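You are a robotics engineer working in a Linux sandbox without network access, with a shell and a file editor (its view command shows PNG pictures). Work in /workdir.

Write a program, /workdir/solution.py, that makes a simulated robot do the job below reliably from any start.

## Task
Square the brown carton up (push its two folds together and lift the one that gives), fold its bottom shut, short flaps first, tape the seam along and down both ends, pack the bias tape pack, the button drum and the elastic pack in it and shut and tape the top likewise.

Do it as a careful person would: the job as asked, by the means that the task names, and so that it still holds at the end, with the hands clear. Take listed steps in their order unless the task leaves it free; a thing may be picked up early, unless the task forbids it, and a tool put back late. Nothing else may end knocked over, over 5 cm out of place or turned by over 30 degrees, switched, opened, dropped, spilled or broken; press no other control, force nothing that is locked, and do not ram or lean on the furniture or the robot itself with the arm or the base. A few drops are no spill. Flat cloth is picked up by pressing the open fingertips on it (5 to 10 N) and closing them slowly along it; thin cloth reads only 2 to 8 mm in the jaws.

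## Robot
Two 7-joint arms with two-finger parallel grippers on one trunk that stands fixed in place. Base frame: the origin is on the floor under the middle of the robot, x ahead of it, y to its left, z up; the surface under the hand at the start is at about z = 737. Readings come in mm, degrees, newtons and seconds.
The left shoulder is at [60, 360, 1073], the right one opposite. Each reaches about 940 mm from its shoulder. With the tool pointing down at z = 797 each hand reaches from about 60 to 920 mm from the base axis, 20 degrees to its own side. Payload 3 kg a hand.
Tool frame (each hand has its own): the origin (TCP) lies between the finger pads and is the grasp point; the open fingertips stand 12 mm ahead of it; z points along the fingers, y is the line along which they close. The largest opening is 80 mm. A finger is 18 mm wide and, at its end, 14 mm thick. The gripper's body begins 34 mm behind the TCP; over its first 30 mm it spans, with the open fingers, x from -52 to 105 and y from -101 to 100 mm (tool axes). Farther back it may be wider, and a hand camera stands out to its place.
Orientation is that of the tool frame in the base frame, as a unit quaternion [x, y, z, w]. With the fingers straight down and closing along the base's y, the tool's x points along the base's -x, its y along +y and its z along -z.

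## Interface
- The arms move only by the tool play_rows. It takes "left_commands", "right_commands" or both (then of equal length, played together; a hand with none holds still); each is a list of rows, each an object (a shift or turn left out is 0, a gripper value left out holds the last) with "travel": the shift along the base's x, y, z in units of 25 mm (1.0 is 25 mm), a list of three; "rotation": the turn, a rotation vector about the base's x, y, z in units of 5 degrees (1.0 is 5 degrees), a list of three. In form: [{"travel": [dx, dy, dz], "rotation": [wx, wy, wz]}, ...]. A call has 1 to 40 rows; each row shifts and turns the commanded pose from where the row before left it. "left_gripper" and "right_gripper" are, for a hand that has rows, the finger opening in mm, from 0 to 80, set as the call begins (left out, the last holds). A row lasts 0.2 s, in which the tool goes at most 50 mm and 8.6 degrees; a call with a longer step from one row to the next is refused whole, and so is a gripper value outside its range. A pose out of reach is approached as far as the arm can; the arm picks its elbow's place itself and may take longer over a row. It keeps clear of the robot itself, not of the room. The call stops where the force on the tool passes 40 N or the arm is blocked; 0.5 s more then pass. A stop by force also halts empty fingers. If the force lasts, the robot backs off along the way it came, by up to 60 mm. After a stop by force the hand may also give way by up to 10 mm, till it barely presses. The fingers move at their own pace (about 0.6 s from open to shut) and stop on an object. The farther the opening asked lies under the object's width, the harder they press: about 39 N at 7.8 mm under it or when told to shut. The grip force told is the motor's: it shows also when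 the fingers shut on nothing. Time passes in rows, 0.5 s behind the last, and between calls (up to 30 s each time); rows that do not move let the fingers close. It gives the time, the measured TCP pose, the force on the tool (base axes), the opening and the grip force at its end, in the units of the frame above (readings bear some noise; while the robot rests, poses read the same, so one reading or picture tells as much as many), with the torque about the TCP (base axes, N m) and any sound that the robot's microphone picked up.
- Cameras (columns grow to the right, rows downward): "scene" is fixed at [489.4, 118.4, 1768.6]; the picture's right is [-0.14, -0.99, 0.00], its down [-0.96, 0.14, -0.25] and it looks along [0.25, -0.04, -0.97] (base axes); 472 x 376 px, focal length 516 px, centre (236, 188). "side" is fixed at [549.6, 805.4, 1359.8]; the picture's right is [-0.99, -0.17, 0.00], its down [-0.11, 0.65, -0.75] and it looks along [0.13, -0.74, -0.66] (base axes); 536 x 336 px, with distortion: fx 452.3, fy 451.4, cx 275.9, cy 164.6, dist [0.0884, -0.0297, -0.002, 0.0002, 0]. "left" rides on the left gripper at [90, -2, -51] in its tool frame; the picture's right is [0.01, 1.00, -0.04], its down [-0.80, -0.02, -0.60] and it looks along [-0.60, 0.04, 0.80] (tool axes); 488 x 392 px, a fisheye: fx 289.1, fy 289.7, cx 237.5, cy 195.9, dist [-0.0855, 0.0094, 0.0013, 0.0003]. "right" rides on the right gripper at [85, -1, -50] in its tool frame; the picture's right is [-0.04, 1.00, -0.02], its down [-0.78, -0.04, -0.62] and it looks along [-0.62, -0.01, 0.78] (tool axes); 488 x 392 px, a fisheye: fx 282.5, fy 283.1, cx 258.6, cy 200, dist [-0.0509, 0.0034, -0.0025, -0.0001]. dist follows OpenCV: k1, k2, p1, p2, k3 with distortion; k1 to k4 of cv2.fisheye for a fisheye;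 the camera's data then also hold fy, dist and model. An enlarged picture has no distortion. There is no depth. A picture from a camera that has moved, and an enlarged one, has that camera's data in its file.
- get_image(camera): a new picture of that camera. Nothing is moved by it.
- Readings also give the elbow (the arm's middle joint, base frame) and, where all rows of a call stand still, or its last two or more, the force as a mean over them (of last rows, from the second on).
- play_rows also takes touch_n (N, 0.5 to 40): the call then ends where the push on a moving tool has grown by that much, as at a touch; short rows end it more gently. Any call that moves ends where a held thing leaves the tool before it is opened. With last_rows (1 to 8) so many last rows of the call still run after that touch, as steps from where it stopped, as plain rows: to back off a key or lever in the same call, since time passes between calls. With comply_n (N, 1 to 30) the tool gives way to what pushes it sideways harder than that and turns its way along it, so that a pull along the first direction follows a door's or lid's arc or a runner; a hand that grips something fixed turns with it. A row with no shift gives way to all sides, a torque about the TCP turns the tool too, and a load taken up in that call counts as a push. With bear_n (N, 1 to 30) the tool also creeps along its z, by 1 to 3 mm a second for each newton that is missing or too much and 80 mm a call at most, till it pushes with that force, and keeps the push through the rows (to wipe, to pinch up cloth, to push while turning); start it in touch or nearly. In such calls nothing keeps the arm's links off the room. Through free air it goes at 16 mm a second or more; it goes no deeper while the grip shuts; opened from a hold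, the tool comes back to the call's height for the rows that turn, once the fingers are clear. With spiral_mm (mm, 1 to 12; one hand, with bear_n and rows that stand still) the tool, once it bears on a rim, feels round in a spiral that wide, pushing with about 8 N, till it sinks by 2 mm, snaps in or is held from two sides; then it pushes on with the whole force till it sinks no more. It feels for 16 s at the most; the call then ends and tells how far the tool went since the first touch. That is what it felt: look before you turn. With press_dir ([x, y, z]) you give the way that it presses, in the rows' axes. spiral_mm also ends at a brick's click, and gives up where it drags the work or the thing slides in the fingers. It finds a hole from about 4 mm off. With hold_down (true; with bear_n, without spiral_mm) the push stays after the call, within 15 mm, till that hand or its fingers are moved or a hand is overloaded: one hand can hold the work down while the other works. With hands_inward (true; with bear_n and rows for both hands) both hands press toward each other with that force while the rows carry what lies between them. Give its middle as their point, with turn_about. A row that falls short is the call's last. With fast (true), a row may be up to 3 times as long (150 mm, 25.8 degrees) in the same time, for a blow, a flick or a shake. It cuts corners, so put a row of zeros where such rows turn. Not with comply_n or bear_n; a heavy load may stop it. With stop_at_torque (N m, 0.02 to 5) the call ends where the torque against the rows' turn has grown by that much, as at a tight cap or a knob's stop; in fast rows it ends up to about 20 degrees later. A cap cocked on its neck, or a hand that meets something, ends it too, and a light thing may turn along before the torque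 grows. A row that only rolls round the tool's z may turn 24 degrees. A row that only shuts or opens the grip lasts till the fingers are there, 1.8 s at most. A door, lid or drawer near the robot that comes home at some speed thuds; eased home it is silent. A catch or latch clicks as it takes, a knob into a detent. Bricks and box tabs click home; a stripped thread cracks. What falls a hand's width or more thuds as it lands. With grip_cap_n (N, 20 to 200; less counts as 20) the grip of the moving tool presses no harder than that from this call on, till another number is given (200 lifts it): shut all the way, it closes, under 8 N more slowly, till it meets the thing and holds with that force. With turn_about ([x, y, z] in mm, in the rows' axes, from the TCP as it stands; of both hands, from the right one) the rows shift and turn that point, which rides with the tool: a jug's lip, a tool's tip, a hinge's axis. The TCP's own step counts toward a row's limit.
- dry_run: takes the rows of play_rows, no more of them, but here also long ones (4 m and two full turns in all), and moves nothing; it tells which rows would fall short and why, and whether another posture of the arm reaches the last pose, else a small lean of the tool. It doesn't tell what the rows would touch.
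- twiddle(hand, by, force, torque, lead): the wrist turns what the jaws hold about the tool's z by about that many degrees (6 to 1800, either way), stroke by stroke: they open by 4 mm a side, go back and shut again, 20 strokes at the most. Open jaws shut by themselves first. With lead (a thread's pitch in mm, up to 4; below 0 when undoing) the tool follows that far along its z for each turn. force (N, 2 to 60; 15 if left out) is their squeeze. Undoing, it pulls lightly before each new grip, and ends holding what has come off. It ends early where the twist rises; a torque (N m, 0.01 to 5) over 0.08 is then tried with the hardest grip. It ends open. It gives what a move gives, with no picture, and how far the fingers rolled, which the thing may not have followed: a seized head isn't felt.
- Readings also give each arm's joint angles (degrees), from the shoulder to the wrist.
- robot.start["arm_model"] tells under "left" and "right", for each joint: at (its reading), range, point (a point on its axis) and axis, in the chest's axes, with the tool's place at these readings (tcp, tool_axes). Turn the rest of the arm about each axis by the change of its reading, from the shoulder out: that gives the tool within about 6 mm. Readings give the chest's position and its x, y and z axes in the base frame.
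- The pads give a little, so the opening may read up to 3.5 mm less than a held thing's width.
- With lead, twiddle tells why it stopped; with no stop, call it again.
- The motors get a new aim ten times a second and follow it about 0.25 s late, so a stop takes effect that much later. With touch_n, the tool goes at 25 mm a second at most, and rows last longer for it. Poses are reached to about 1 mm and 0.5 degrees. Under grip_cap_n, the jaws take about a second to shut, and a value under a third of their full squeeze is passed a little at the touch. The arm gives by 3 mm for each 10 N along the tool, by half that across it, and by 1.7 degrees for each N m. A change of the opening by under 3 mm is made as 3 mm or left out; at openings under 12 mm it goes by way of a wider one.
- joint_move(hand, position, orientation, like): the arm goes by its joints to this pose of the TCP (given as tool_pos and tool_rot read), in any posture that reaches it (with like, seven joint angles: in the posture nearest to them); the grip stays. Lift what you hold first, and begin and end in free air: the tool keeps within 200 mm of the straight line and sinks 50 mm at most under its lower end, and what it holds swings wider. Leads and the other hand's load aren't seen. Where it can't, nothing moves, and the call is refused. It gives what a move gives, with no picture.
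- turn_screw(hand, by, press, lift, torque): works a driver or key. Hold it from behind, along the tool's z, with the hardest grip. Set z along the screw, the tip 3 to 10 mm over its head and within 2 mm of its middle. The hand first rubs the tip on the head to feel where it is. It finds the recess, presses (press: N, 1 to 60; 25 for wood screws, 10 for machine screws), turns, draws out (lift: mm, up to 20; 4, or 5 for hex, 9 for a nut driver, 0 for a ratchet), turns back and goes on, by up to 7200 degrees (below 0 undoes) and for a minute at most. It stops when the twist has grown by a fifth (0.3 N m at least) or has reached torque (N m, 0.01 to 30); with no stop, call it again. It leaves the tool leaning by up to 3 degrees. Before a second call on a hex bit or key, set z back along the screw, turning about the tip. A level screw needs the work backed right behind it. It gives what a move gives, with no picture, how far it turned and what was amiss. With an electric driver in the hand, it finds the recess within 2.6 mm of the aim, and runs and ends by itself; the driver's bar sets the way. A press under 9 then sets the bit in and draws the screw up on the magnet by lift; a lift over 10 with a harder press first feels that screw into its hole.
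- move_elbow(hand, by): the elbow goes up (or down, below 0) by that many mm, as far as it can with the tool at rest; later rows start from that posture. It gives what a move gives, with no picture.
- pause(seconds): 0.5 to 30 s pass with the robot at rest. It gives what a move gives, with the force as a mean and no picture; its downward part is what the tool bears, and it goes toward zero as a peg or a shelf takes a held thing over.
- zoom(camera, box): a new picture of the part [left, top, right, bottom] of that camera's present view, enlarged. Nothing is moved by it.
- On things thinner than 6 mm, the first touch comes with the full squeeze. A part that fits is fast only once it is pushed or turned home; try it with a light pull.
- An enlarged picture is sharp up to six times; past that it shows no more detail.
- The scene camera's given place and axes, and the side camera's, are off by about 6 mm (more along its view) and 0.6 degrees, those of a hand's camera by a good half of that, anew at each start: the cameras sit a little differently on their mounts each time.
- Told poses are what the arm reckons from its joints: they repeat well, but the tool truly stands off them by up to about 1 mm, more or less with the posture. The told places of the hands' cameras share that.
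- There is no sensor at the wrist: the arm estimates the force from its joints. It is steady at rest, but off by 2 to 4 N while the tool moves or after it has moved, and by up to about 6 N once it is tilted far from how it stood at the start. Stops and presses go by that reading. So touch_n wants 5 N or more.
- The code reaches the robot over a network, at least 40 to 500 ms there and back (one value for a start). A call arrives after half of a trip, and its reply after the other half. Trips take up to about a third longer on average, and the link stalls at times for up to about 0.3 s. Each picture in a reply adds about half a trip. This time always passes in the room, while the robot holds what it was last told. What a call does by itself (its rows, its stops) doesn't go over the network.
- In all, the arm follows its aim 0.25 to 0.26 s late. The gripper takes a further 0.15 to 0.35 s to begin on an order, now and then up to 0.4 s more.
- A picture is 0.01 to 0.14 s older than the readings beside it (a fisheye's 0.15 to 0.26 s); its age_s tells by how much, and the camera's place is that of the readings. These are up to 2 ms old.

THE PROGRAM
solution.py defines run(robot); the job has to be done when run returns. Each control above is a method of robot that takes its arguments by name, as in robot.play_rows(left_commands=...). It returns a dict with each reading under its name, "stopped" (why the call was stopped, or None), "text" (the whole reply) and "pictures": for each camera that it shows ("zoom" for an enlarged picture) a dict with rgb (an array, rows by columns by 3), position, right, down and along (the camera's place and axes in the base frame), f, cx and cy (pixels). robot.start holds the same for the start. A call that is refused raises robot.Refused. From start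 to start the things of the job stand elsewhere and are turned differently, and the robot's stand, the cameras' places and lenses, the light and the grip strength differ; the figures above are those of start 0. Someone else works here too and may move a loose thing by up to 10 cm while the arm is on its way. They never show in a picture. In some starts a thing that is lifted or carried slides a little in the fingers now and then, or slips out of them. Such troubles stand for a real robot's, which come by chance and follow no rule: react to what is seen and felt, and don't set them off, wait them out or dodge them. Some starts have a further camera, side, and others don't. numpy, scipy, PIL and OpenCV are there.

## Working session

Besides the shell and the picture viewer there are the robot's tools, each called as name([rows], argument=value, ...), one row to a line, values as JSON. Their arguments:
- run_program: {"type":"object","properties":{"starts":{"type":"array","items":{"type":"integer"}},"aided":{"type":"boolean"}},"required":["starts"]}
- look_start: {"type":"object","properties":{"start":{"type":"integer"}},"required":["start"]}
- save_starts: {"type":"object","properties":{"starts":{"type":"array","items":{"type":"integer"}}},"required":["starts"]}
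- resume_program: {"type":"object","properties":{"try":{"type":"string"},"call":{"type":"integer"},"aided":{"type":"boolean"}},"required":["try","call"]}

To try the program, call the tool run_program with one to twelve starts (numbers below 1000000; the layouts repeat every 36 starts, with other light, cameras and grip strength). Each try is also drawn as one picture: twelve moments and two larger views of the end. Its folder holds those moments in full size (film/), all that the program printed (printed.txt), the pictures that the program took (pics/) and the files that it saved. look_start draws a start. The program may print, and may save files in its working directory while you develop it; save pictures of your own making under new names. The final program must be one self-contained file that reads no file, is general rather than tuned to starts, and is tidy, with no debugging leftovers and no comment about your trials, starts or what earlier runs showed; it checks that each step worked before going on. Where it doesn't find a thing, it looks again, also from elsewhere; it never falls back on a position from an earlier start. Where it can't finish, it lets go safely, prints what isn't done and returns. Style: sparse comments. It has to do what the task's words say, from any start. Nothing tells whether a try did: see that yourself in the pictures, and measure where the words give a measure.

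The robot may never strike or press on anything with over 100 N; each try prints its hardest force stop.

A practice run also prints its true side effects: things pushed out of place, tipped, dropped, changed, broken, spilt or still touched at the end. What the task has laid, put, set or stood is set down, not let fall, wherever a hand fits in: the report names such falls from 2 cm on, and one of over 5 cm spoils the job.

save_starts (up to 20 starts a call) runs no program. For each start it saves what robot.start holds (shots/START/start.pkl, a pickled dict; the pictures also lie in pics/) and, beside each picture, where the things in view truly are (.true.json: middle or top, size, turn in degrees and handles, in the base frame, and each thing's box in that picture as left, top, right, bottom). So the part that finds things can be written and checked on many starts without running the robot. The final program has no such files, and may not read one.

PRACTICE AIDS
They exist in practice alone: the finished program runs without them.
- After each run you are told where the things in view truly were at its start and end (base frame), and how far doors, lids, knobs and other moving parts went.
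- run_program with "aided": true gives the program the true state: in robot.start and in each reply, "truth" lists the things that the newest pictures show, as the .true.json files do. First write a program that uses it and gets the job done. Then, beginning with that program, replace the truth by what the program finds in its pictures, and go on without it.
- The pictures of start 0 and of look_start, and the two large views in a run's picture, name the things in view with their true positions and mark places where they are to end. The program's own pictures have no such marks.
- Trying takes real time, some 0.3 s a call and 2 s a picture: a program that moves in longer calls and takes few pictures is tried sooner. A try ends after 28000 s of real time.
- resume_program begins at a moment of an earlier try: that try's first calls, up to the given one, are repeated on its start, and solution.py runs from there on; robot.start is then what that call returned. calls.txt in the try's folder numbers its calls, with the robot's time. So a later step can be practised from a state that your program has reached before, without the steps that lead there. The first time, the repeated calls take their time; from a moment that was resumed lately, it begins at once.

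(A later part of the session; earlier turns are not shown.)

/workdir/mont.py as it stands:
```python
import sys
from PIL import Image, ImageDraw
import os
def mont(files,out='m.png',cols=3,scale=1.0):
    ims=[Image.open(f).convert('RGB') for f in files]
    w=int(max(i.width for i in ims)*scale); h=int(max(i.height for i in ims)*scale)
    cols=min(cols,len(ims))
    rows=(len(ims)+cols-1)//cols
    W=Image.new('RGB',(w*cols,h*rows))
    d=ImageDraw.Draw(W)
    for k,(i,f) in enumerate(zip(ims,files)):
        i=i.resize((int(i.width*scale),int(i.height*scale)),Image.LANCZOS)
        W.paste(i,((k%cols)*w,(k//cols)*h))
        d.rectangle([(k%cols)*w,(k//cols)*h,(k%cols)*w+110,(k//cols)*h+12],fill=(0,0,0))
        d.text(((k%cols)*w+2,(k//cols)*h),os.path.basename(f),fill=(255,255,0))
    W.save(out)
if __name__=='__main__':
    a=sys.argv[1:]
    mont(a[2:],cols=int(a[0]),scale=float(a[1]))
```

run_program(starts=[36,37,38,39,40,41,42,43,44,45,46,47], aided=true)

```text
start 36: the program crashed; ended at 3 s after 4 calls; force stops 0; side effects: none; picture: runs/034_start36/film.png
truly, at the start (base frame, mm): bias tape pack middle [707.0, -217.0, 765.0], turned -46.0 degrees; brown carton inside top [631.0, 272.0, 816.0], turned -92.0 degrees; button drum middle [677.0, -121.0, 766.0], turned -99.0 degrees; elastic pack middle [766.0, -140.0, 764.0], turned 176.0 degrees; brown carton left bottom flap middle [592.0, 309.0, 745.0], turned to 0.0 degrees (shut 90.0, open 0.0); brown carton front bottom flap middle [587.0, 274.0, 739.0], turned to 0.0 degrees (shut 90.0, open 0.0); brown carton right bottom flap middle [583.0, 89.0, 741.0], turned to -0.0 degrees (shut 90.0, open 0.0); order board middle [725.0, -175.0, 743.0], turned -99.0 degrees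; brown carton back bottom flap middle [581.0, 124.0, 748.0], turned to 0.0 degrees (shut 90.0, open 0.0); brown carton back wall middle [669.0, 120.0, 748.0], turned to 178.0 degrees (shut 90.0, open 0.0); brown carton left wall middle [677.0, 305.0, 745.0], turned to 2.0 degrees (shut 90.0, open 0.0); small yellow t-shirt middle [645.0, -415.0, 790.0], its own corners (two of the hem, then the upper outer ends) [[634.0, -493.0, 760.0], [640.0, -421.0, 760.0], [752.0, -387.0, 760.0], [559.0, -453.0, 760.0]], the middle of its top edge [685.0, -337.0, 764.0], 20% lying open; brown carton back top flap middle [758.0, 116.0, 748.0], turned to 0.0 degrees (shut 90.0, open 0.0)
truly, at the end (base frame, mm): bias tape pack middle [707.0, -217.0, 765.0], turned -46.0 degrees; brown carton inside top [631.0, 272.0, 816.0], turned -92.0 degrees; button drum middle [677.0, -121.0, 766.0], turned -99.0 degrees; elastic pack middle [766.0, -140.0, 764.0], turned 176.0 degrees; small yellow t-shirt middle [645.0, -415.0, 790.0], its own corners (two of the hem, then the upper outer ends) [[634.0, -493.0, 760.0], [640.0, -421.0, 760.0], [752.0, -387.0, 760.0], [559.0, -453.0, 760.0]], the middle of its top edge [685.0, -337.0, 764.0], 20% lying open; dark willow basket middle [654.0, -420.0, 777.0], turned -12.0 degrees
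truly, parts that move: brown carton left bottom flap turns from 90 (shut) to 0 (open) degrees: 0 at the start, 0 to 0 on the way, 0 at the end; brown carton front bottom flap turns from 90 (shut) to 0 (open) degrees: 0 at the start, 0 to 0 on the way, 0 at the end; brown carton right bottom flap turns from 90 (shut) to 0 (open) degrees: -0 at the start, -0 to -0 on the way, -0 at the end; brown carton back bottom flap turns from 90 (shut) to 0 (open) degrees: 0 at the start, 0 to 0 on the way, 0 at the end; brown carton back wall turns from 90 (shut) to 0 (open) degrees: 178 at the start, 178 to 178 on the way, 178 at the end; brown carton left wall turns from 90 (shut) to 0 (open) degrees: 2 at the start, 2 to 2 on the way, 2 at the end; brown carton back top flap turns from 90 (shut) to 0 (open) degrees: 0 at the start, 0 to 0 on the way, 0 at the end
Traceback (most recent call last):
  File "solution.py", line 163, in run
    g=b.T['red tape gun']; P=V(*g['centre'][:2],z+33)+rot(Z,g['yaw'])@V(-42,-18,0)
      ~~~^^^^^^^^^^^^^^^^
KeyError: 'red tape gun'

start 37: the program ran to its end; ended at 15 s after 14 calls; force stops 0; side effects: none; picture: runs/034_start37/film.png
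truly, at the start (base frame, mm): brown carton middle [611.0, 144.0, 749.0], turned -97.0 degrees; bias tape pack middle [610.0, -323.0, 774.0], turned -122.0 degrees; brown carton inside top [567.0, 149.0, 825.0], turned -97.0 degrees; button drum middle [553.0, -251.0, 775.0], turned 112.0 degrees; elastic pack middle [667.0, -256.0, 773.0], turned 54.0 degrees; red tape gun middle [578.0, 400.0, 776.0], turned 20.0 degrees; brown carton left wall middle [615.0, 178.0, 755.0], turned to 2.0 degrees (shut 90.0, open 0.0); brown carton left bottom flap middle [531.0, 188.0, 755.0], turned to 0.0 degrees (shut 90.0, open 0.0); brown carton left top flap middle [700.0, 169.0, 755.0], turned to 0.0 degrees (shut 90.0, open 0.0); brown carton front bottom flap middle [523.0, 154.0, 749.0], turned to 0.0 degrees (shut 90.0, open 0.0); brown carton front top flap middle [700.0, 133.0, 749.0], turned to 0.0 degrees (shut 90.0, open 0.0); order board middle [614.0, -286.0, 753.0], turned -92.0 degrees; brown carton back wall middle [594.0, -5.0, 758.0], turned to 178.0 degrees (shut 90.0, open 0.0); brown carton back bottom flap middle [506.0, 5.0, 758.0], turned to 0.0 degrees (shut 90.0, open 0.0); carton leaflet middle [874.0, 40.0, 880.0], turned -100.0 degrees; small yellow t-shirt middle [473.0, -529.0, 797.0], its own corners (two of the hem, then the upper outer ends) [[484.0, -608.0, 767.0], [470.0, -536.0, 767.0], [568.0, -473.0, 767.0], [401.0, -590.0, 767.0]], the middle of its top edge [490.0, -444.0, 771.0], 20% lying open
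truly, at the end (base frame, mm): brown carton middle [611.0, 144.0, 749.0], turned -97.0 degrees; bias tape pack middle [610.0, -323.0, 774.0], turned -122.0 degrees; brown carton inside top [567.0, 149.0, 825.0], turned -97.0 degrees; button drum middle [553.0, -251.0, 775.0], turned 112.0 degrees; elastic pack middle [667.0, -256.0, 773.0], turned 54.0 degrees; brown carton left wall middle [615.0, 178.0, 755.0], turned to 2.0 degrees (shut 90.0, open 0.0); brown carton right wall middle [590.0, -40.0, 751.0], turned to 2.0 degrees (shut 90.0, open 0.0); brown carton left bottom flap middle [531.0, 188.0, 755.0], turned to 0.0 degrees (shut 90.0, open 0.0); brown carton back wall middle [594.0, -5.0, 758.0], turned to 178.0 degrees (shut 90.0, open 0.0); brown carton right top flap middle [675.0, -50.0, 751.0], turned to -0.0 degrees (shut 90.0, open 0.0); brown carton back top flap middle [683.0, -15.0, 758.0], turned to 0.0 degrees (shut 90.0, open 0.0); brown carton left top flap middle [700.0, 169.0, 755.0], turned to 0.0 degrees (shut 90.0, open 0.0); brown carton front bottom flap middle [523.0, 154.0, 749.0], turned to 0.0 degrees (shut 90.0, open 0.0); brown carton right bottom flap middle [506.0, -31.0, 751.0], turned to -0.0 degrees (shut 90.0, open 0.0); brown carton back bottom flap middle [506.0, 5.0, 758.0], turned to 0.0 degrees (shut 90.0, open 0.0); brown carton front top flap middle [700.0, 133.0, 749.0], turned to 0.0 degrees (shut 90.0, open 0.0)
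truly, parts that move: brown carton left wall turns from 90 (shut) to 0 (open) degrees: 2 at the start, 2 to 2 on the way, 2 at the end; brown carton left bottom flap turns from 90 (shut) to 0 (open) degrees: 0 at the start, 0 to 0 on the way, 0 at the end; brown carton left top flap turns from 90 (shut) to 0 (open) degrees: 0 at the start, 0 to 0 on the way, 0 at the end; brown carton front bottom flap turns from 90 (shut) to 0 (open) degrees: 0 at the start, 0 to 0 on the way, 0 at the end; brown carton front top flap turns from 90 (shut) to 0 (open) degrees: 0 at the start, 0 to 0 on the way, 0 at the end; brown carton back wall turns from 90 (shut) to 0 (open) degrees: 178 at the start, 178 to 178 on the way, 178 at the end; brown carton back bottom flap turns from 90 (shut) to 0 (open) degrees: 0 at the start, 0 to 0 on the way, 0 at the end; brown carton right wall turns from 90 (shut) to 0 (open) degrees: 2 at the start, 2 to 2 on the way, 2 at the end

start 38: the program crashed; ended at 3 s after 4 calls; force stops 0; side effects: none; picture: runs/034_start38/film.png
truly, at the start (base frame, mm): bias tape pack middle [686.0, -218.0, 756.0], turned -125.0 degrees; brown carton inside top [672.0, 257.0, 809.0], turned -178.0 degrees; button drum middle [629.0, -138.0, 757.0], turned -90.0 degrees; elastic pack middle [716.0, -143.0, 755.0], turned -170.0 degrees; order board middle [679.0, -182.0, 736.0], turned -90.0 degrees; brown carton back bottom flap middle [520.0, 295.0, 741.0], turned to 0.0 degrees (shut 90.0, open 0.0); brown carton back wall middle [524.0, 206.0, 741.0], turned to 178.0 degrees (shut 90.0, open 0.0); brown carton back top flap middle [527.0, 118.0, 741.0], turned to 0.0 degrees (shut 90.0, open 0.0); small yellow t-shirt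 middle [721.0, -423.0, 783.0], its own corners (two of the hem, then the upper outer ends) [[725.0, -503.0, 752.0], [717.0, -431.0, 752.0], [819.0, -374.0, 752.0], [644.0, -478.0, 752.0]], the middle of its top edge [744.0, -339.0, 756.0], 21% lying open; brown carton right top flap middle [492.0, 120.0, 735.0], turned to -0.0 degrees (shut 90.0, open 0.0); brown carton front top flap middle [677.0, 124.0, 732.0], turned to 0.0 degrees (shut 90.0, open 0.0); brown carton left top flap middle [712.0, 129.0, 739.0], turned to 0.0 degrees (shut 90.0, open 0.0); brown carton front bottom flap middle [670.0, 301.0, 732.0], turned to 0.0 degrees (shut 90.0, open 0.0); dark willow basket middle [730.0, -427.0, 769.0], turned 0.0 degrees; brown carton left bottom flap middle [705.0, 299.0, 739.0], turned to 0.0 degrees (shut 90.0, open 0.0); brown carton left wall middle [708.0, 214.0, 739.0], turned to 2.0 degrees (shut 90.0, open 0.0)
truly, at the end (base frame, mm): bias tape pack middle [686.0, -218.0, 756.0], turned -125.0 degrees; brown carton inside top [672.0, 257.0, 809.0], turned -178.0 degrees; button drum middle [629.0, -138.0, 757.0], turned -90.0 degrees; elastic pack middle [716.0, -143.0, 755.0], turned -170.0 degrees; blue shorts middle [645.0, 710.0, 783.0], its own corners (two of the hem, then the upper outer ends) [[684.0, 759.0, 752.0], [575.0, 738.0, 752.0], [557.0, 760.0, 776.0], [686.0, 802.0, 756.0]], the middle of its top edge [559.0, 717.0, 796.0], 19% lying open; brown carton back bottom flap middle [520.0, 295.0, 741.0], turned to 0.0 degrees (shut 90.0, open 0.0)
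truly, parts that move: brown carton back bottom flap turns from 90 (shut) to 0 (open) degrees: 0 at the start, 0 to 0 on the way, 0 at the end; brown carton back wall turns from 90 (shut) to 0 (open) degrees: 178 at the start, 178 to 178 on the way, 178 at the end; brown carton back top flap turns from 90 (shut) to 0 (open) degrees: 0 at the start, 0 to 0 on the way, 0 at the end; brown carton right top flap turns from 90 (shut) to 0 (open) degrees: -0 at the start, -0 to -0 on the way, -0 at the end; brown carton front top flap turns from 90 (shut) to 0 (open) degrees: 0 at the start, 0 to 0 on the way, 0 at the end; brown carton left top flap turns from 90 (shut) to 0 (open) degrees: 0 at the start, 0 to 0 on the way, 0 at the end; brown carton front bottom flap turns from 90 (shut) to 0 (open) degrees: 0 at the start, 0 to 0 on the way, 0 at the end; brown carton left bottom flap turns from 90 (shut) to 0 (open) degrees: 0 at the start, 0 to 0 on the way, 0 at the end
Traceback (most recent call last):
  File "solution.py", line 163, in run
    g=b.T['red tape gun']; P=V(*g['centre'][:2],z+33)+rot(Z,g['yaw'])@V(-42,-18,0)
      ~~~^^^^^^^^^^^^^^^^
KeyError: 'red tape gun'

start 39: the program crashed; ended at 3 s after 4 calls; force stops 0; side effects: none; picture: runs/034_start39/film.png
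truly, at the start (base frame, mm): brown carton middle [702.0, 283.0, 745.0], turned -105.0 degrees; bias tape pack middle [705.0, -201.0, 770.0], turned -10.0 degrees; brown carton inside top [659.0, 294.0, 821.0], turned -105.0 degrees; button drum middle [659.0, -107.0, 769.0], turned 107.0 degrees; elastic pack middle [749.0, -135.0, 769.0], turned -45.0 degrees; brown carton back bottom flap middle [577.0, 161.0, 754.0], turned to 0.0 degrees (shut 90.0, open 0.0); brown carton right bottom flap middle [572.0, 127.0, 747.0], turned to -0.0 degrees (shut 90.0, open 0.0); brown carton front bottom flap middle [617.0, 306.0, 745.0], turned to 0.0 degrees (shut 90.0, open 0.0); brown carton left bottom flap middle [630.0, 339.0, 751.0], turned to 0.0 degrees (shut 90.0, open 0.0); brown carton back wall middle [663.0, 138.0, 754.0], turned to 178.0 degrees (shut 90.0, open 0.0); brown carton left wall middle [712.0, 316.0, 751.0], turned to 2.0 degrees (shut 90.0, open 0.0); order board middle [714.0, -169.0, 749.0], turned -86.0 degrees
truly, at the end (base frame, mm): brown carton middle [702.0, 283.0, 745.0], turned -105.0 degrees; bias tape pack middle [705.0, -201.0, 770.0], turned -10.0 degrees; brown carton inside top [659.0, 294.0, 821.0], turned -105.0 degrees; button drum middle [659.0, -107.0, 769.0], turned 107.0 degrees; elastic pack middle [749.0, -135.0, 769.0], turned -45.0 degrees; small yellow t-shirt middle [703.0, -389.0, 795.0], its own corners (two of the hem, then the upper outer ends) [[705.0, -468.0, 764.0], [699.0, -396.0, 764.0], [804.0, -344.0, 764.0], [624.0, -441.0, 764.0]], the middle of its top edge [730.0, -306.0, 768.0], 20% lying open
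truly, parts that move: brown carton back bottom flap turns from 90 (shut) to 0 (open) degrees: 0 at the start, 0 to 0 on the way, 0 at the end; brown carton right bottom flap turns from 90 (shut) to 0 (open) degrees: -0 at the start, -0 to -0 on the way, -0 at the end; brown carton front bottom flap turns from 90 (shut) to 0 (open) degrees: 0 at the start, 0 to 0 on the way, 0 at the end; brown carton left bottom flap turns from 90 (shut) to 0 (open) degrees: 0 at the start, 0 to 0 on the way, 0 at the end; brown carton back wall turns from 90 (shut) to 0 (open) degrees: 178 at the start, 178 to 178 on the way, 178 at the end; brown carton left wall turns from 90 (shut) to 0 (open) degrees: 2 at the start, 2 to 2 on the way, 2 at the end
Traceback (most recent call last):
  File "solution.py", line 163, in run
    g=b.T['red tape gun']; P=V(*g['centre'][:2],z+33)+rot(Z,g['yaw'])@V(-42,-18,0)
      ~~~^^^^^^^^^^^^^^^^
KeyError: 'red tape gun'

start 40: the program ran to its end; ended at 15 s after 14 calls; force stops 0; side effects: none; picture: runs/034_start40/film.png
truly, at the start (base frame, mm): brown carton middle [579.0, 228.0, 738.0], turned -94.0 degrees; bias tape pack middle [488.0, -190.0, 762.0], turned -108.0 degrees; brown carton inside top [535.0, 231.0, 814.0], turned -94.0 degrees; button drum middle [576.0, -132.0, 762.0], turned 177.0 degrees; elastic pack middle [565.0, -238.0, 761.0], turned -109.0 degrees; order board middle [527.0, -178.0, 741.0], turned 177.0 degrees; brown carton left wall middle [582.0, 263.0, 744.0], turned to 2.0 degrees (shut 90.0, open 0.0); brown carton left bottom flap middle [497.0, 269.0, 744.0], turned to 0.0 degrees (shut 90.0, open 0.0); red tape gun middle [703.0, 429.0, 765.0], turned 3.0 degrees; brown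 carton left top flap middle [666.0, 257.0, 744.0], turned to 0.0 degrees (shut 90.0, open 0.0); brown carton front bottom flap middle [490.0, 235.0, 738.0], turned to 0.0 degrees (shut 90.0, open 0.0); brown carton right bottom flap middle [481.0, 50.0, 740.0], turned to -0.0 degrees (shut 90.0, open 0.0); brown carton right wall middle [565.0, 43.0, 740.0], turned to 2.0 degrees (shut 90.0, open 0.0); brown carton front top flap middle [668.0, 221.0, 738.0], turned to 0.0 degrees (shut 90.0, open 0.0); brown carton back bottom flap middle [479.0, 85.0, 747.0], turned to 0.0 degrees (shut 90.0, open 0.0); brown carton back wall middle [568.0, 79.0, 747.0], turned to 178.0 degrees (shut 90.0, open 0.0)
truly, at the end (base frame, mm): brown carton middle [579.0, 228.0, 738.0], turned -94.0 degrees; bias tape pack middle [488.0, -190.0, 762.0], turned -108.0 degrees; brown carton inside top [535.0, 231.0, 814.0], turned -94.0 degrees; button drum middle [576.0, -132.0, 762.0], turned 177.0 degrees; elastic pack middle [565.0, -238.0, 761.0], turned -109.0 degrees; brown carton left wall middle [582.0, 263.0, 744.0], turned to 2.0 degrees (shut 90.0, open 0.0); brown carton right wall middle [565.0, 43.0, 740.0], turned to 2.0 degrees (shut 90.0, open 0.0); brown carton back wall middle [568.0, 79.0, 747.0], turned to 178.0 degrees (shut 90.0, open 0.0); brown carton left bottom flap middle [497.0, 269.0, 744.0], turned to 0.0 degrees (shut 90.0, open 0.0); brown carton right top flap middle [650.0, 37.0, 740.0], turned to -0.0 degrees (shut 90.0, open 0.0); brown carton left top flap middle [666.0, 257.0, 744.0], turned to 0.0 degrees (shut 90.0, open 0.0); brown carton back top flap middle [656.0, 72.0, 747.0], turned to 0.0 degrees (shut 90.0, open 0.0); brown carton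 right bottom flap middle [481.0, 50.0, 740.0], turned to -0.0 degrees (shut 90.0, open 0.0); brown carton front bottom flap middle [490.0, 235.0, 738.0], turned to 0.0 degrees (shut 90.0, open 0.0); brown carton back bottom flap middle [479.0, 85.0, 747.0], turned to 0.0 degrees (shut 90.0, open 0.0); brown carton front top flap middle [668.0, 221.0, 738.0], turned to 0.0 degrees (shut 90.0, open 0.0)
truly, parts that move: brown carton left wall turns from 90 (shut) to 0 (open) degrees: 2 at the start, 2 to 2 on the way, 2 at the end; brown carton left bottom flap turns from 90 (shut) to 0 (open) degrees: 0 at the start, 0 to 0 on the way, 0 at the end; brown carton left top flap turns from 90 (shut) to 0 (open) degrees: 0 at the start, 0 to 0 on the way, 0 at the end; brown carton front bottom flap turns from 90 (shut) to 0 (open) degrees: 0 at the start, 0 to 0 on the way, 0 at the end; brown carton right bottom flap turns from 90 (shut) to 0 (open) degrees: -0 at the start, -0 to -0 on the way, -0 at the end; brown carton right wall turns from 90 (shut) to 0 (open) degrees: 2 at the start, 2 to 2 on the way, 2 at the end; brown carton front top flap turns from 90 (shut) to 0 (open) degrees: 0 at the start, 0 to 0 on the way, 0 at the end; brown carton back bottom flap turns from 90 (shut) to 0 (open) degrees: 0 at the start, 0 to 0 on the way, 0 at the end

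start 41: the program crashed; ended at 2 s after 4 calls; force stops 0; side effects: none; picture: runs/034_start41/film.png
truly, at the start (base frame, mm): brown carton middle [665.0, 221.0, 743.0], turned -74.0 degrees; bias tape pack middle [756.0, -217.0, 767.0], turned -15.0 degrees; brown carton inside top [622.0, 208.0, 819.0], turned -74.0 degrees; button drum middle [733.0, -135.0, 766.0], turned -81.0 degrees; elastic pack middle [833.0, -148.0, 766.0], turned 102.0 degrees; brown carton left bottom flap middle [574.0, 231.0, 749.0], turned to 0.0 degrees (shut 90.0, open 0.0); brown carton front bottom flap middle [580.0, 196.0, 743.0], turned to 0.0 degrees (shut 90.0, open 0.0); brown carton left wall middle [655.0, 254.0, 749.0], turned to 2.0 degrees (shut 90.0, open 0.0); order board middle [777.0, -177.0, 746.0], turned -89.0 degrees; brown carton right bottom flap middle [634.0, 19.0, 745.0], turned to -0.0 degrees (shut 90.0, open 0.0); brown carton back bottom flap middle [621.0, 52.0, 752.0], turned to 0.0 degrees (shut 90.0, open 0.0); brown carton left top flap middle [737.0, 278.0, 749.0], turned to 0.0 degrees (shut 90.0, open 0.0)
truly, at the end (base frame, mm): brown carton middle [665.0, 221.0, 743.0], turned -74.0 degrees; bias tape pack middle [756.0, -217.0, 767.0], turned -15.0 degrees; brown carton inside top [622.0, 208.0, 819.0], turned -74.0 degrees; button drum middle [733.0, -135.0, 766.0], turned -81.0 degrees; elastic pack middle [833.0, -148.0, 766.0], turned 102.0 degrees
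truly, parts that move: brown carton left bottom flap turns from 90 (shut) to 0 (open) degrees: 0 at the start, 0 to 0 on the way, 0 at the end; brown carton front bottom flap turns from 90 (shut) to 0 (open) degrees: 0 at the start, 0 to 0 on the way, 0 at the end; brown carton left wall turns from 90 (shut) to 0 (open) degrees: 2 at the start, 2 to 2 on the way, 2 at the end; brown carton right bottom flap turns from 90 (shut) to 0 (open) degrees: -0 at the start, -0 to -0 on the way, -0 at the end; brown carton back bottom flap turns from 90 (shut) to 0 (open) degrees: 0 at the start, 0 to 0 on the way, 0 at the end; brown carton left top flap turns from 90 (shut) to 0 (open) degrees: 0 at the start, 0 to 0 on the way, 0 at the end
Traceback (most recent call last):
  File "solution.py", line 163, in run
    g=b.T['red tape gun']; P=V(*g['centre'][:2],z+33)+rot(Z,g['yaw'])@V(-42,-18,0)
      ~~~^^^^^^^^^^^^^^^^
KeyError: 'red tape gun'

start 42: the program crashed; ended at 3 s after 4 calls; force stops 0; side effects: none; picture: runs/034_start42/film.png
truly, at the start (base frame, mm): brown carton middle [647.0, 207.0, 750.0], turned -95.0 degrees; bias tape pack middle [655.0, -208.0, 774.0], turned -60.0 degrees; brown carton inside top [603.0, 210.0, 827.0], turned -95.0 degrees; button drum middle [608.0, -113.0, 776.0], turned -100.0 degrees; elastic pack middle [717.0, -121.0, 773.0], turned -16.0 degrees; order board middle [650.0, -166.0, 754.0], turned -100.0 degrees; brown carton left bottom flap middle [565.0, 248.0, 756.0], turned to 0.0 degrees (shut 90.0, open 0.0); brown carton back wall middle [635.0, 57.0, 759.0], turned to 178.0 degrees (shut 90.0, open 0.0); brown carton back top flap middle [724.0, 50.0, 759.0], turned to 0.0 degrees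 (shut 90.0, open 0.0); brown carton front bottom flap middle [559.0, 214.0, 750.0], turned to 0.0 degrees (shut 90.0, open 0.0); brown carton right bottom flap middle [548.0, 29.0, 752.0], turned to -0.0 degrees (shut 90.0, open 0.0); brown carton left wall middle [650.0, 242.0, 756.0], turned to 2.0 degrees (shut 90.0, open 0.0); carton leaflet middle [937.0, -13.0, 881.0], turned -104.0 degrees; brown carton back bottom flap middle [547.0, 64.0, 759.0], turned to 0.0 degrees (shut 90.0, open 0.0); brown carton left top flap middle [735.0, 235.0, 756.0], turned to 0.0 degrees (shut 90.0, open 0.0); small yellow t-shirt middle [670.0, -428.0, 801.0], its own corners (two of the hem, then the upper outer ends) [[660.0, -507.0, 771.0], [665.0, -435.0, 771.0], [777.0, -399.0, 771.0], [585.0, -467.0, 771.0]], the middle of its top edge [710.0, -350.0, 774.0], 21% lying open
truly, at the end (base frame, mm): brown carton middle [647.0, 207.0, 750.0], turned -95.0 degrees; bias tape pack middle [655.0, -208.0, 774.0], turned -60.0 degrees; brown carton inside top [603.0, 210.0, 827.0], turned -95.0 degrees; button drum middle [608.0, -113.0, 776.0], turned -100.0 degrees; elastic pack middle [717.0, -121.0, 773.0], turned -16.0 degrees; small yellow t-shirt middle [670.0, -428.0, 801.0], its own corners (two of the hem, then the upper outer ends) [[660.0, -507.0, 771.0], [665.0, -435.0, 771.0], [777.0, -399.0, 771.0], [585.0, -467.0, 771.0]], the middle of its top edge [710.0, -350.0, 774.0], 21% lying open; dark willow basket middle [679.0, -433.0, 788.0], turned -11.0 degrees
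truly, parts that move: brown carton left bottom flap turns from 90 (shut) to 0 (open) degrees: 0 at the start, 0 to 0 on the way, 0 at the end; brown carton back wall turns from 90 (shut) to 0 (open) degrees: 178 at the start, 178 to 178 on the way, 178 at the end; brown carton back top flap turns from 90 (shut) to 0 (open) degrees: 0 at the start, 0 to 0 on the way, 0 at the end; brown carton front bottom flap turns from 90 (shut) to 0 (open) degrees: 0 at the start, 0 to 0 on the way, 0 at the end; brown carton right bottom flap turns from 90 (shut) to 0 (open) degrees: -0 at the start, -0 to -0 on the way, -0 at the end; brown carton left wall turns from 90 (shut) to 0 (open) degrees: 2 at the start, 2 to 2 on the way, 2 at the end; brown carton back bottom flap turns from 90 (shut) to 0 (open) degrees: 0 at the start, 0 to 0 on the way, 0 at the end; brown carton left top flap turns from 90 (shut) to 0 (open) degrees: 0 at the start, 0 to 0 on the way, 0 at the end
Traceback (most recent call last):
  File "solution.py", line 163, in run
    g=b.T['red tape gun']; P=V(*g['centre'][:2],z+33)+rot(Z,g['yaw'])@V(-42,-18,0)
      ~~~^^^^^^^^^^^^^^^^
KeyError: 'red tape gun'

start 43: the program crashed; ended at 3 s after 4 calls; force stops 0; side effects: none; picture: runs/034_start43/film.png
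truly, at the start (base frame, mm): brown carton middle [715.0, 242.0, 738.0], turned -105.0 degrees; bias tape pack middle [730.0, -165.0, 763.0], turned 12.0 degrees; brown carton inside top [672.0, 253.0, 815.0], turned -105.0 degrees; button drum middle [716.0, -83.0, 763.0], turned -112.0 degrees; elastic pack middle [792.0, -106.0, 762.0], turned 138.0 degrees; brown carton left bottom flap middle [642.0, 297.0, 745.0], turned to 0.0 degrees (shut 90.0, open 0.0); brown carton front bottom flap middle [629.0, 264.0, 738.0], turned to 0.0 degrees (shut 90.0, open 0.0); brown carton back bottom flap middle [591.0, 120.0, 747.0], turned to 0.0 degrees (shut 90.0, open 0.0); order board middle [747.0, -138.0, 742.0], turned -112.0 degrees; brown carton left wall middle [724.0, 276.0, 745.0], turned to 2.0 degrees (shut 90.0, open 0.0); brown carton right bottom flap middle [586.0, 85.0, 741.0], turned to -0.0 degrees (shut 90.0, open 0.0); brown carton back wall middle [677.0, 97.0, 747.0], turned to 178.0 degrees (shut 90.0, open 0.0); small yellow t-shirt middle [775.0, -384.0, 789.0], its own corners (two of the hem, then the upper outer ends) [[777.0, -463.0, 759.0], [770.0, -391.0, 759.0], [874.0, -338.0, 759.0], [696.0, -437.0, 759.0]], the middle of its top edge [800.0, -301.0, 763.0], 21% lying open; brown carton right wall middle [668.0, 63.0, 741.0], turned to 2.0 degrees (shut 90.0, open 0.0); brown carton left top flap middle [806.0, 254.0, 745.0], turned to 0.0 degrees (shut 90.0, open 0.0)
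truly, at the end (base frame, mm): brown carton middle [715.0, 242.0, 738.0], turned -105.0 degrees; bias tape pack middle [730.0, -165.0, 763.0], turned 12.0 degrees; brown carton inside top [672.0, 253.0, 815.0], turned -105.0 degrees; button drum middle [716.0, -83.0, 763.0], turned -112.0 degrees; elastic pack middle [792.0, -106.0, 762.0], turned 138.0 degrees
truly, parts that move: brown carton left bottom flap turns from 90 (shut) to 0 (open) degrees: 0 at the start, 0 to 0 on the way, 0 at the end; brown carton front bottom flap turns from 90 (shut) to 0 (open) degrees: 0 at the start, 0 to 0 on the way, 0 at the end; brown carton back bottom flap turns from 90 (shut) to 0 (open) degrees: 0 at the start, 0 to 0 on the way, 0 at the end; brown carton left wall turns from 90 (shut) to 0 (open) degrees: 2 at the start, 2 to 2 on the way, 2 at the end; brown carton right bottom flap turns from 90 (shut) to 0 (open) degrees: -0 at the start, -0 to -0 on the way, -0 at the end; brown carton back wall turns from 90 (shut) to 0 (open) degrees: 178 at the start, 178 to 178 on the way, 178 at the end; brown carton right wall turns from 90 (shut) to 0 (open) degrees: 2 at the start, 2 to 2 on the way, 2 at the end; brown carton left top flap turns from 90 (shut) to 0 (open) degrees: 0 at the start, 0 to 0 on the way, 0 at the end
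Traceback (most recent call last):
  File "solution.py", line 163, in run
    g=b.T['red tape gun']; P=V(*g['centre'][:2],z+33)+rot(Z,g['yaw'])@V(-42,-18,0)
      ~~~^^^^^^^^^^^^^^^^
KeyError: 'red tape gun'

start 44: the program ran to its end; ended at 19 s after 14 calls; force stops 0; side effects: none; picture: runs/034_start44/film.png
truly, at the start (base frame, mm): bias tape pack middle [611.0, -93.0, 761.0], turned -155.0 degrees; brown carton inside top [593.0, 324.0, 814.0], turned -173.0 degrees; button drum middle [545.0, -29.0, 762.0], turned -135.0 degrees; elastic pack middle [642.0, 4.0, 760.0], turned 15.0 degrees; brown carton back bottom flap middle [439.0, 349.0, 746.0], turned to 0.0 degrees (shut 90.0, open 0.0); brown carton right bottom flap middle [404.0, 340.0, 739.0], turned to -0.0 degrees (shut 90.0, open 0.0); brown carton front bottom flap middle [587.0, 367.0, 737.0], turned to 0.0 degrees (shut 90.0, open 0.0); order board middle [609.0, -54.0, 741.0], turned -71.0 degrees; red tape gun middle [594.0, 606.0, 764.0], turned -13.0 degrees; brown carton left bottom flap middle [623.0, 368.0, 743.0], turned to 0.0 degrees (shut 90.0, open 0.0); brown carton back wall middle [450.0, 261.0, 746.0], turned to 178.0 degrees (shut 90.0, open 0.0); brown carton left wall middle [633.0, 284.0, 743.0], turned to 2.0 degrees (shut 90.0, open 0.0); brown carton back top flap middle [461.0, 172.0, 746.0], turned to 0.0 degrees (shut 90.0, open 0.0); brown carton front top flap middle [610.0, 191.0, 737.0], turned to 0.0 degrees (shut 90.0, open 0.0); brown carton left top flap middle [644.0, 199.0, 743.0], turned to 0.0 degrees (shut 90.0, open 0.0); small yellow t-shirt middle [749.0, -293.0, 787.0], its own corners (two of the hem, then the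 upper outer ends) [[790.0, -360.0, 756.0], [749.0, -300.0, 756.0], [813.0, -203.0, 756.0], [707.0, -377.0, 756.0]], the middle of its top edge [730.0, -208.0, 760.0], 20% lying open
truly, at the end (base frame, mm): bias tape pack middle [611.0, -93.0, 761.0], turned -155.0 degrees; brown carton inside top [593.0, 324.0, 814.0], turned -173.0 degrees; button drum middle [545.0, -29.0, 762.0], turned -135.0 degrees; elastic pack middle [642.0, 4.0, 760.0], turned 15.0 degrees; brown carton back top flap middle [461.0, 172.0, 746.0], turned to 0.0 degrees (shut 90.0, open 0.0); brown carton front bottom flap middle [587.0, 367.0, 737.0], turned to 0.0 degrees (shut 90.0, open 0.0); brown carton back bottom flap middle [439.0, 349.0, 746.0], turned to 0.0 degrees (shut 90.0, open 0.0); brown carton left bottom flap middle [623.0, 368.0, 743.0], turned to 0.0 degrees (shut 90.0, open 0.0); brown carton right top flap middle [425.0, 172.0, 739.0], turned to -0.0 degrees (shut 90.0, open 0.0); brown carton front top flap middle [610.0, 191.0, 737.0], turned to 0.0 degrees (shut 90.0, open 0.0); brown carton left top flap middle [644.0, 199.0, 743.0], turned to 0.0 degrees (shut 90.0, open 0.0); brown carton right bottom flap middle [404.0, 340.0, 739.0], turned to -0.0 degrees (shut 90.0, open 0.0); red tape gun middle [594.0, 606.0, 764.0], turned -13.0 degrees; brown carton back wall middle [450.0, 261.0, 746.0], turned to 178.0 degrees (shut 90.0, open 0.0); order board middle [609.0, -54.0, 741.0], turned -71.0 degrees; brown carton left wall middle [633.0, 284.0, 743.0], turned to 2.0 degrees (shut 90.0, open 0.0)
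truly, parts that move: brown carton back bottom flap turns from 90 (shut) to 0 (open) degrees: 0 at the start, 0 to 0 on the way, 0 at the end; brown carton right bottom flap turns from 90 (shut) to 0 (open) degrees: -0 at the start, -0 to -0 on the way, -0 at the end; brown carton front bottom flap turns from 90 (shut) to 0 (open) degrees: 0 at the start, 0 to 0 on the way, 0 at the end; brown carton left bottom flap turns from 90 (shut) to 0 (open) degrees: 0 at the start, 0 to 0 on the way, 0 at the end; brown carton back wall turns from 90 (shut) to 0 (open) degrees: 178 at the start, 178 to 178 on the way, 178 at the end; brown carton left wall turns from 90 (shut) to 0 (open) degrees: 2 at the start, 2 to 2 on the way, 2 at the end; brown carton back top flap turns from 90 (shut) to 0 (open) degrees: 0 at the start, 0 to 0 on the way, 0 at the end; brown carton front top flap turns from 90 (shut) to 0 (open) degrees: 0 at the start, 0 to 0 on the way, 0 at the end

start 45: the program ran to its end; ended at 15 s after 14 calls; force stops 0; side effects: none; picture: runs/034_start45/film.png
truly, at the start (base frame, mm): brown carton middle [626.0, 177.0, 746.0], turned -82.0 degrees; bias tape pack middle [595.0, -203.0, 771.0], turned -173.0 degrees; brown carton inside top [582.0, 171.0, 823.0], turned -82.0 degrees; button drum middle [669.0, -146.0, 772.0], turned -167.0 degrees; elastic pack middle [673.0, -267.0, 770.0], turned -89.0 degrees; brown carton left wall middle [622.0, 211.0, 753.0], turned to 2.0 degrees (shut 90.0, open 0.0); brown carton left bottom flap middle [537.0, 200.0, 753.0], turned to 0.0 degrees (shut 90.0, open 0.0); brown carton left top flap middle [706.0, 223.0, 753.0], turned to 0.0 degrees (shut 90.0, open 0.0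); order board middle [635.0, -209.0, 750.0], turned -167.0 degrees; red tape gun middle [606.0, 396.0, 773.0], turned 11.0 degrees; brown carton front bottom flap middle [538.0, 165.0, 746.0], turned to 0.0 degrees (shut 90.0, open 0.0); brown carton front top flap middle [714.0, 189.0, 746.0], turned to 0.0 degrees (shut 90.0, open 0.0); carton leaflet middle [918.0, 193.0, 877.0], turned -89.0 degrees; brown carton back wall middle [647.0, 28.0, 755.0], turned to 178.0 degrees (shut 90.0, open 0.0); brown carton right bottom flap middle [567.0, -18.0, 749.0], turned to -0.0 degrees (shut 90.0, open 0.0); brown carton back bottom flap middle [558.0, 16.0, 755.0], turned to 0.0 degrees (shut 90.0, open 0.0)
truly, at the end (base frame, mm): brown carton middle [626.0, 177.0, 746.0], turned -82.0 degrees; bias tape pack middle [595.0, -203.0, 771.0], turned -173.0 degrees; brown carton inside top [582.0, 171.0, 823.0], turned -82.0 degrees; button drum middle [669.0, -146.0, 772.0], turned -167.0 degrees; elastic pack middle [673.0, -267.0, 770.0], turned -89.0 degrees; brown carton left wall middle [622.0, 211.0, 753.0], turned to 2.0 degrees (shut 90.0, open 0.0); brown carton right wall middle [651.0, -7.0, 749.0], turned to 2.0 degrees (shut 90.0, open 0.0); brown carton left top flap middle [706.0, 223.0, 753.0], turned to 0.0 degrees (shut 90.0, open 0.0); brown carton right bottom flap middle [567.0, -18.0, 749.0], turned to -0.0 degrees (shut 90.0, open 0.0); brown carton back wall middle [647.0, 28.0, 755.0], turned to 178.0 degrees (shut 90.0, open 0.0); red tape gun middle [606.0, 396.0, 773.0], turned 11.0 degrees; brown carton back bottom flap middle [558.0, 16.0, 755.0], turned to 0.0 degrees (shut 90.0, open 0.0); brown carton left bottom flap middle [537.0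, 200.0, 753.0], turned to 0.0 degrees (shut 90.0, open 0.0); brown carton front top flap middle [714.0, 189.0, 746.0], turned to 0.0 degrees (shut 90.0, open 0.0); brown carton right top flap middle [735.0, 5.0, 749.0], turned to -0.0 degrees (shut 90.0, open 0.0); order board middle [635.0, -209.0, 750.0], turned -167.0 degrees
truly, parts that move: brown carton left wall turns from 90 (shut) to 0 (open) degrees: 2 at the start, 2 to 2 on the way, 2 at the end; brown carton left bottom flap turns from 90 (shut) to 0 (open) degrees: 0 at the start, 0 to 0 on the way, 0 at the end; brown carton left top flap turns from 90 (shut) to 0 (open) degrees: 0 at the start, 0 to 0 on the way, 0 at the end; brown carton front bottom flap turns from 90 (shut) to 0 (open) degrees: 0 at the start, 0 to 0 on the way, 0 at the end; brown carton front top flap turns from 90 (shut) to 0 (open) degrees: 0 at the start, 0 to 0 on the way, 0 at the end; brown carton back wall turns from 90 (shut) to 0 (open) degrees: 178 at the start, 178 to 178 on the way, 178 at the end; brown carton right bottom flap turns from 90 (shut) to 0 (open) degrees: -0 at the start, -0 to -0 on the way, -0 at the end; brown carton back bottom flap turns from 90 (shut) to 0 (open) degrees: 0 at the start, 0 to 0 on the way, 0 at the end

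start 46: the program crashed; ended at 13 s after 8 calls; force stops 0; side effects: none; picture: runs/034_start46/film.png
truly, at the start (base frame, mm): brown carton middle [602.0, 113.0, 741.0], turned -102.0 degrees; bias tape pack middle [539.0, -314.0, 765.0], turned -154.0 degrees; brown carton inside top [558.0, 122.0, 818.0], turned -102.0 degrees; button drum middle [518.0, -250.0, 766.0], turned -75.0 degrees; elastic pack middle [624.0, -238.0, 764.0], turned 11.0 degrees; brown carton left wall middle [609.0, 147.0, 747.0], turned to 2.0 degrees (shut 90.0, open 0.0); brown carton left bottom flap middle [525.0, 164.0, 747.0], turned to 0.0 degrees (shut 90.0, open 0.0); brown carton left top flap middle [692.0, 130.0, 747.0], turned to 0.0 degrees (shut 90.0, open 0.0); brown carton front bottom flap middle [515.0, 131.0, 741.0], turned to 0.0 degrees (shut 90.0, open 0.0); brown carton front top flap middle [689.0, 95.0, 741.0], turned to 0.0 degrees (shut 90.0, open 0.0); red tape gun middle [738.0, 436.0, 768.0], turned -22.0 degrees; order board middle [566.0, -271.0, 745.0], turned -91.0 degrees; carton leaflet middle [904.0, 83.0, 872.0], turned -94.0 degrees; brown carton back wall middle [571.0, -34.0, 750.0], turned to 178.0 degrees (shut 90.0, open 0.0); brown carton back bottom flap middle [484.0, -16.0, 750.0], turned to 0.0 degrees (shut 90.0, open 0.0); brown carton back top flap middle [658.0, -52.0, 750.0], turned to 0.0 degrees (shut 90.0, open 0.0)
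truly, at the end (base frame, mm): brown carton middle [602.0, 113.0, 741.0], turned -102.0 degrees; bias tape pack middle [539.0, -314.0, 765.0], turned -154.0 degrees; brown carton inside top [558.0, 122.0, 818.0], turned -102.0 degrees; button drum middle [518.0, -250.0, 766.0], turned -75.0 degrees; elastic pack middle [624.0, -238.0, 764.0], turned 11.0 degrees; order board middle [566.0, -271.0, 745.0], turned -91.0 degrees; red tape gun middle [738.0, 436.0, 768.0], turned -22.0 degrees; small yellow t-shirt middle [594.0, -527.0, 790.0], its own corners (two of the hem, then the upper outer ends) [[599.0, -606.0, 760.0], [590.0, -534.0, 760.0], [693.0, -477.0, 760.0], [517.0, -582.0, 760.0]], the middle of its top edge [617.0, -443.0, 764.0], 21% lying open; blue shorts middle [635.0, 652.0, 791.0], its own corners (two of the hem, then the upper outer ends) [[678.0, 697.0, 760.0], [567.0, 686.0, 760.0], [552.0, 710.0, 784.0], [684.0, 740.0, 763.0]], the middle of its top edge [550.0, 667.0, 804.0], 19% lying open; dark willow basket middle [604.0, -530.0, 776.0], turned 0.0 degrees; wicker basket middle [625.0, 651.0, 776.0], turned -5.0 degrees; brown carton right wall middle [564.0, -69.0, 744.0], turned to 2.0 degrees (shut 90.0, open 0.0); brown carton right top flap middle [647.0, -86.0, 744.0], turned to -0.0 degrees (shut 90.0, open 0.0); brown carton right bottom flap middle [481.0, -51.0, 744.0], turned to -0.0 degrees (shut 90.0, open 0.0); brown carton back wall middle [571.0, -34.0, 750.0], turned to 178.0 degrees (shut 90.0, open 0.0); brown carton back top flap middle [658.0, -52.0, 750.0], turned to 0.0 degrees (shut 90.0, open 0.0)
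truly, parts that move: brown carton left wall turns from 90 (shut) to 0 (open) degrees: 2 at the start, 2 to 2 on the way, 2 at the end; brown carton left bottom flap turns from 90 (shut) to 0 (open) degrees: 0 at the start, 0 to 0 on the way, 0 at the end; brown carton left top flap turns from 90 (shut) to 0 (open) degrees: 0 at the start, 0 to 0 on the way, 0 at the end; brown carton front bottom flap turns from 90 (shut) to 0 (open) degrees: 0 at the start, 0 to 0 on the way, 0 at the end; brown carton front top flap turns from 90 (shut) to 0 (open) degrees: 0 at the start, 0 to 0 on the way, 0 at the end; brown carton back wall turns from 90 (shut) to 0 (open) degrees: 178 at the start, 178 to 178 on the way, 178 at the end; brown carton back bottom flap turns from 90 (shut) to 0 (open) degrees: 0 at the start, 0 to 0 on the way, 0 at the end; brown carton back top flap turns from 90 (shut) to 0 (open) degrees: 0 at the start, 0 to 0 on the way, 0 at the end
Traceback (most recent call last):
  File "solution.py", line 170, in run
    b.go(left=(near(P+Z*130,1),down(g['yaw'])),right=(near(Q,-1),down(yaw)),step=48,turn=8.5)
    ~~~~^^^^^^^^^^^^^^^^^^^^^^^^^^^^^^^^^^^^^^^^^^^^^^^^^^^^^^^^^^^^^^^^^^^^^^^^^^^^^^^^^^^^^
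  File "solution.py", line 63, in go
    s.sync(paths); print('q',s.q('left'),s.q('right')); raise RuntimeError('reach')
                                                        ^^^^^^^^^^^^^^^^^^^^^^^^^^^
RuntimeError: reach

start 47: the program crashed; ended at 3 s after 4 calls; force stops 0; side effects: none; picture: runs/034_start47/film.png
truly, at the start (base frame, mm): brown carton middle [683.0, 298.0, 747.0], turned -94.0 degrees; bias tape pack middle [836.0, -50.0, 772.0], turned 100.0 degrees; brown carton inside top [638.0, 301.0, 823.0], turned -94.0 degrees; button drum middle [892.0, -105.0, 773.0], turned 38.0 degrees; elastic pack middle [774.0, -104.0, 771.0], turned -64.0 degrees; brown carton left bottom flap middle [601.0, 339.0, 753.0], turned to 0.0 degrees (shut 90.0, open 0.0); brown carton front bottom flap middle [594.0, 304.0, 747.0], turned to 0.0 degrees (shut 90.0, open 0.0); small yellow t-shirt middle [725.0, -335.0, 798.0], its own corners (two of the hem, then the upper outer ends) [[731.0, -414.0, 767.0], [721.0, -342.0, 767.0], [823.0, -285.0, 767.0], [649.0, -390.0, 767.0]], the middle of its top edge [748.0, -251.0, 771.0], 21% lying open
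truly, at the end (base frame, mm): brown carton middle [683.0, 298.0, 747.0], turned -94.0 degrees; bias tape pack middle [836.0, -50.0, 772.0], turned 100.0 degrees; brown carton inside top [638.0, 301.0, 823.0], turned -94.0 degrees; button drum middle [892.0, -105.0, 773.0], turned 38.0 degrees; elastic pack middle [774.0, -104.0, 771.0], turned -64.0 degrees; small yellow t-shirt middle [725.0, -335.0, 798.0], its own corners (two of the hem, then the upper outer ends) [[731.0, -414.0, 767.0], [721.0, -342.0, 767.0], [823.0, -285.0, 767.0], [649.0, -390.0, 767.0]], the middle of its top edge [748.0, -251.0, 771.0], 21% lying open; brown carton left bottom flap middle [601.0, 339.0, 753.0], turned to 0.0 degrees (shut 90.0, open 0.0)
truly, parts that move: brown carton left bottom flap turns from 90 (shut) to 0 (open) degrees: 0 at the start, 0 to 0 on the way, 0 at the end; brown carton front bottom flap turns from 90 (shut) to 0 (open) degrees: 0 at the start, 0 to 0 on the way, 0 at the end
Traceback (most recent call last):
  File "solution.py", line 163, in run
    g=b.T['red tape gun']; P=V(*g['centre'][:2],z+33)+rot(Z,g['yaw'])@V(-42,-18,0)
      ~~~^^^^^^^^^^^^^^^^
KeyError: 'red tape gun'
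```

```bash
cd /workdir; ls -la --time-style=full-iso runs/034_start*/film.png | awk '{print $7,$9}'; ls runs/034_start36/pics | tr '\n' ' '; cat runs/034_start46/log.txt | cut -c1-200; python3 mont.py 4 0.9 runs/034_start{36,38,44,47}/pics/002_scene.png runs/034_start{36,38,44,47}/pics/003_left.png runs/034_start{36,38,44,47}/pics/004_right.png
```

```text
00:00:00.000000000 runs/034_start36/film.png
00:00:00.000000000 runs/034_start37/film.png
00:00:00.000000000 runs/034_start38/film.png
00:00:00.000000000 runs/034_start39/film.png
00:00:00.000000000 runs/034_start40/film.png
00:00:00.000000000 runs/034_start41/film.png
00:00:00.000000000 runs/034_start42/film.png
00:00:00.000000000 runs/034_start43/film.png
00:00:00.000000000 runs/034_start44/film.png
00:00:00.000000000 runs/034_start45/film.png
00:00:00.000000000 runs/034_start46/film.png
00:00:00.000000000 runs/034_start47/film.png
000_left.json 000_left.png 000_right.json 000_right.png 000_scene.json 000_scene.png 000_side.json 000_side.png 002_scene.json 002_scene.png 003_left.json 003_left.png 004_right.json 004_right.png    >> right hand out of reach, approached as far as the arm can: row 2 (row 2: joint 2, 7 at its end (1 is at the shoulder); short by 6.0 mm and 8.0 degrees)
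q [  1.6  27.1  -9.  107.3   5.7  46.2 -32.1] [-89.7 -97.8  84.7 134.1  91.8  99.3 118.7]
```

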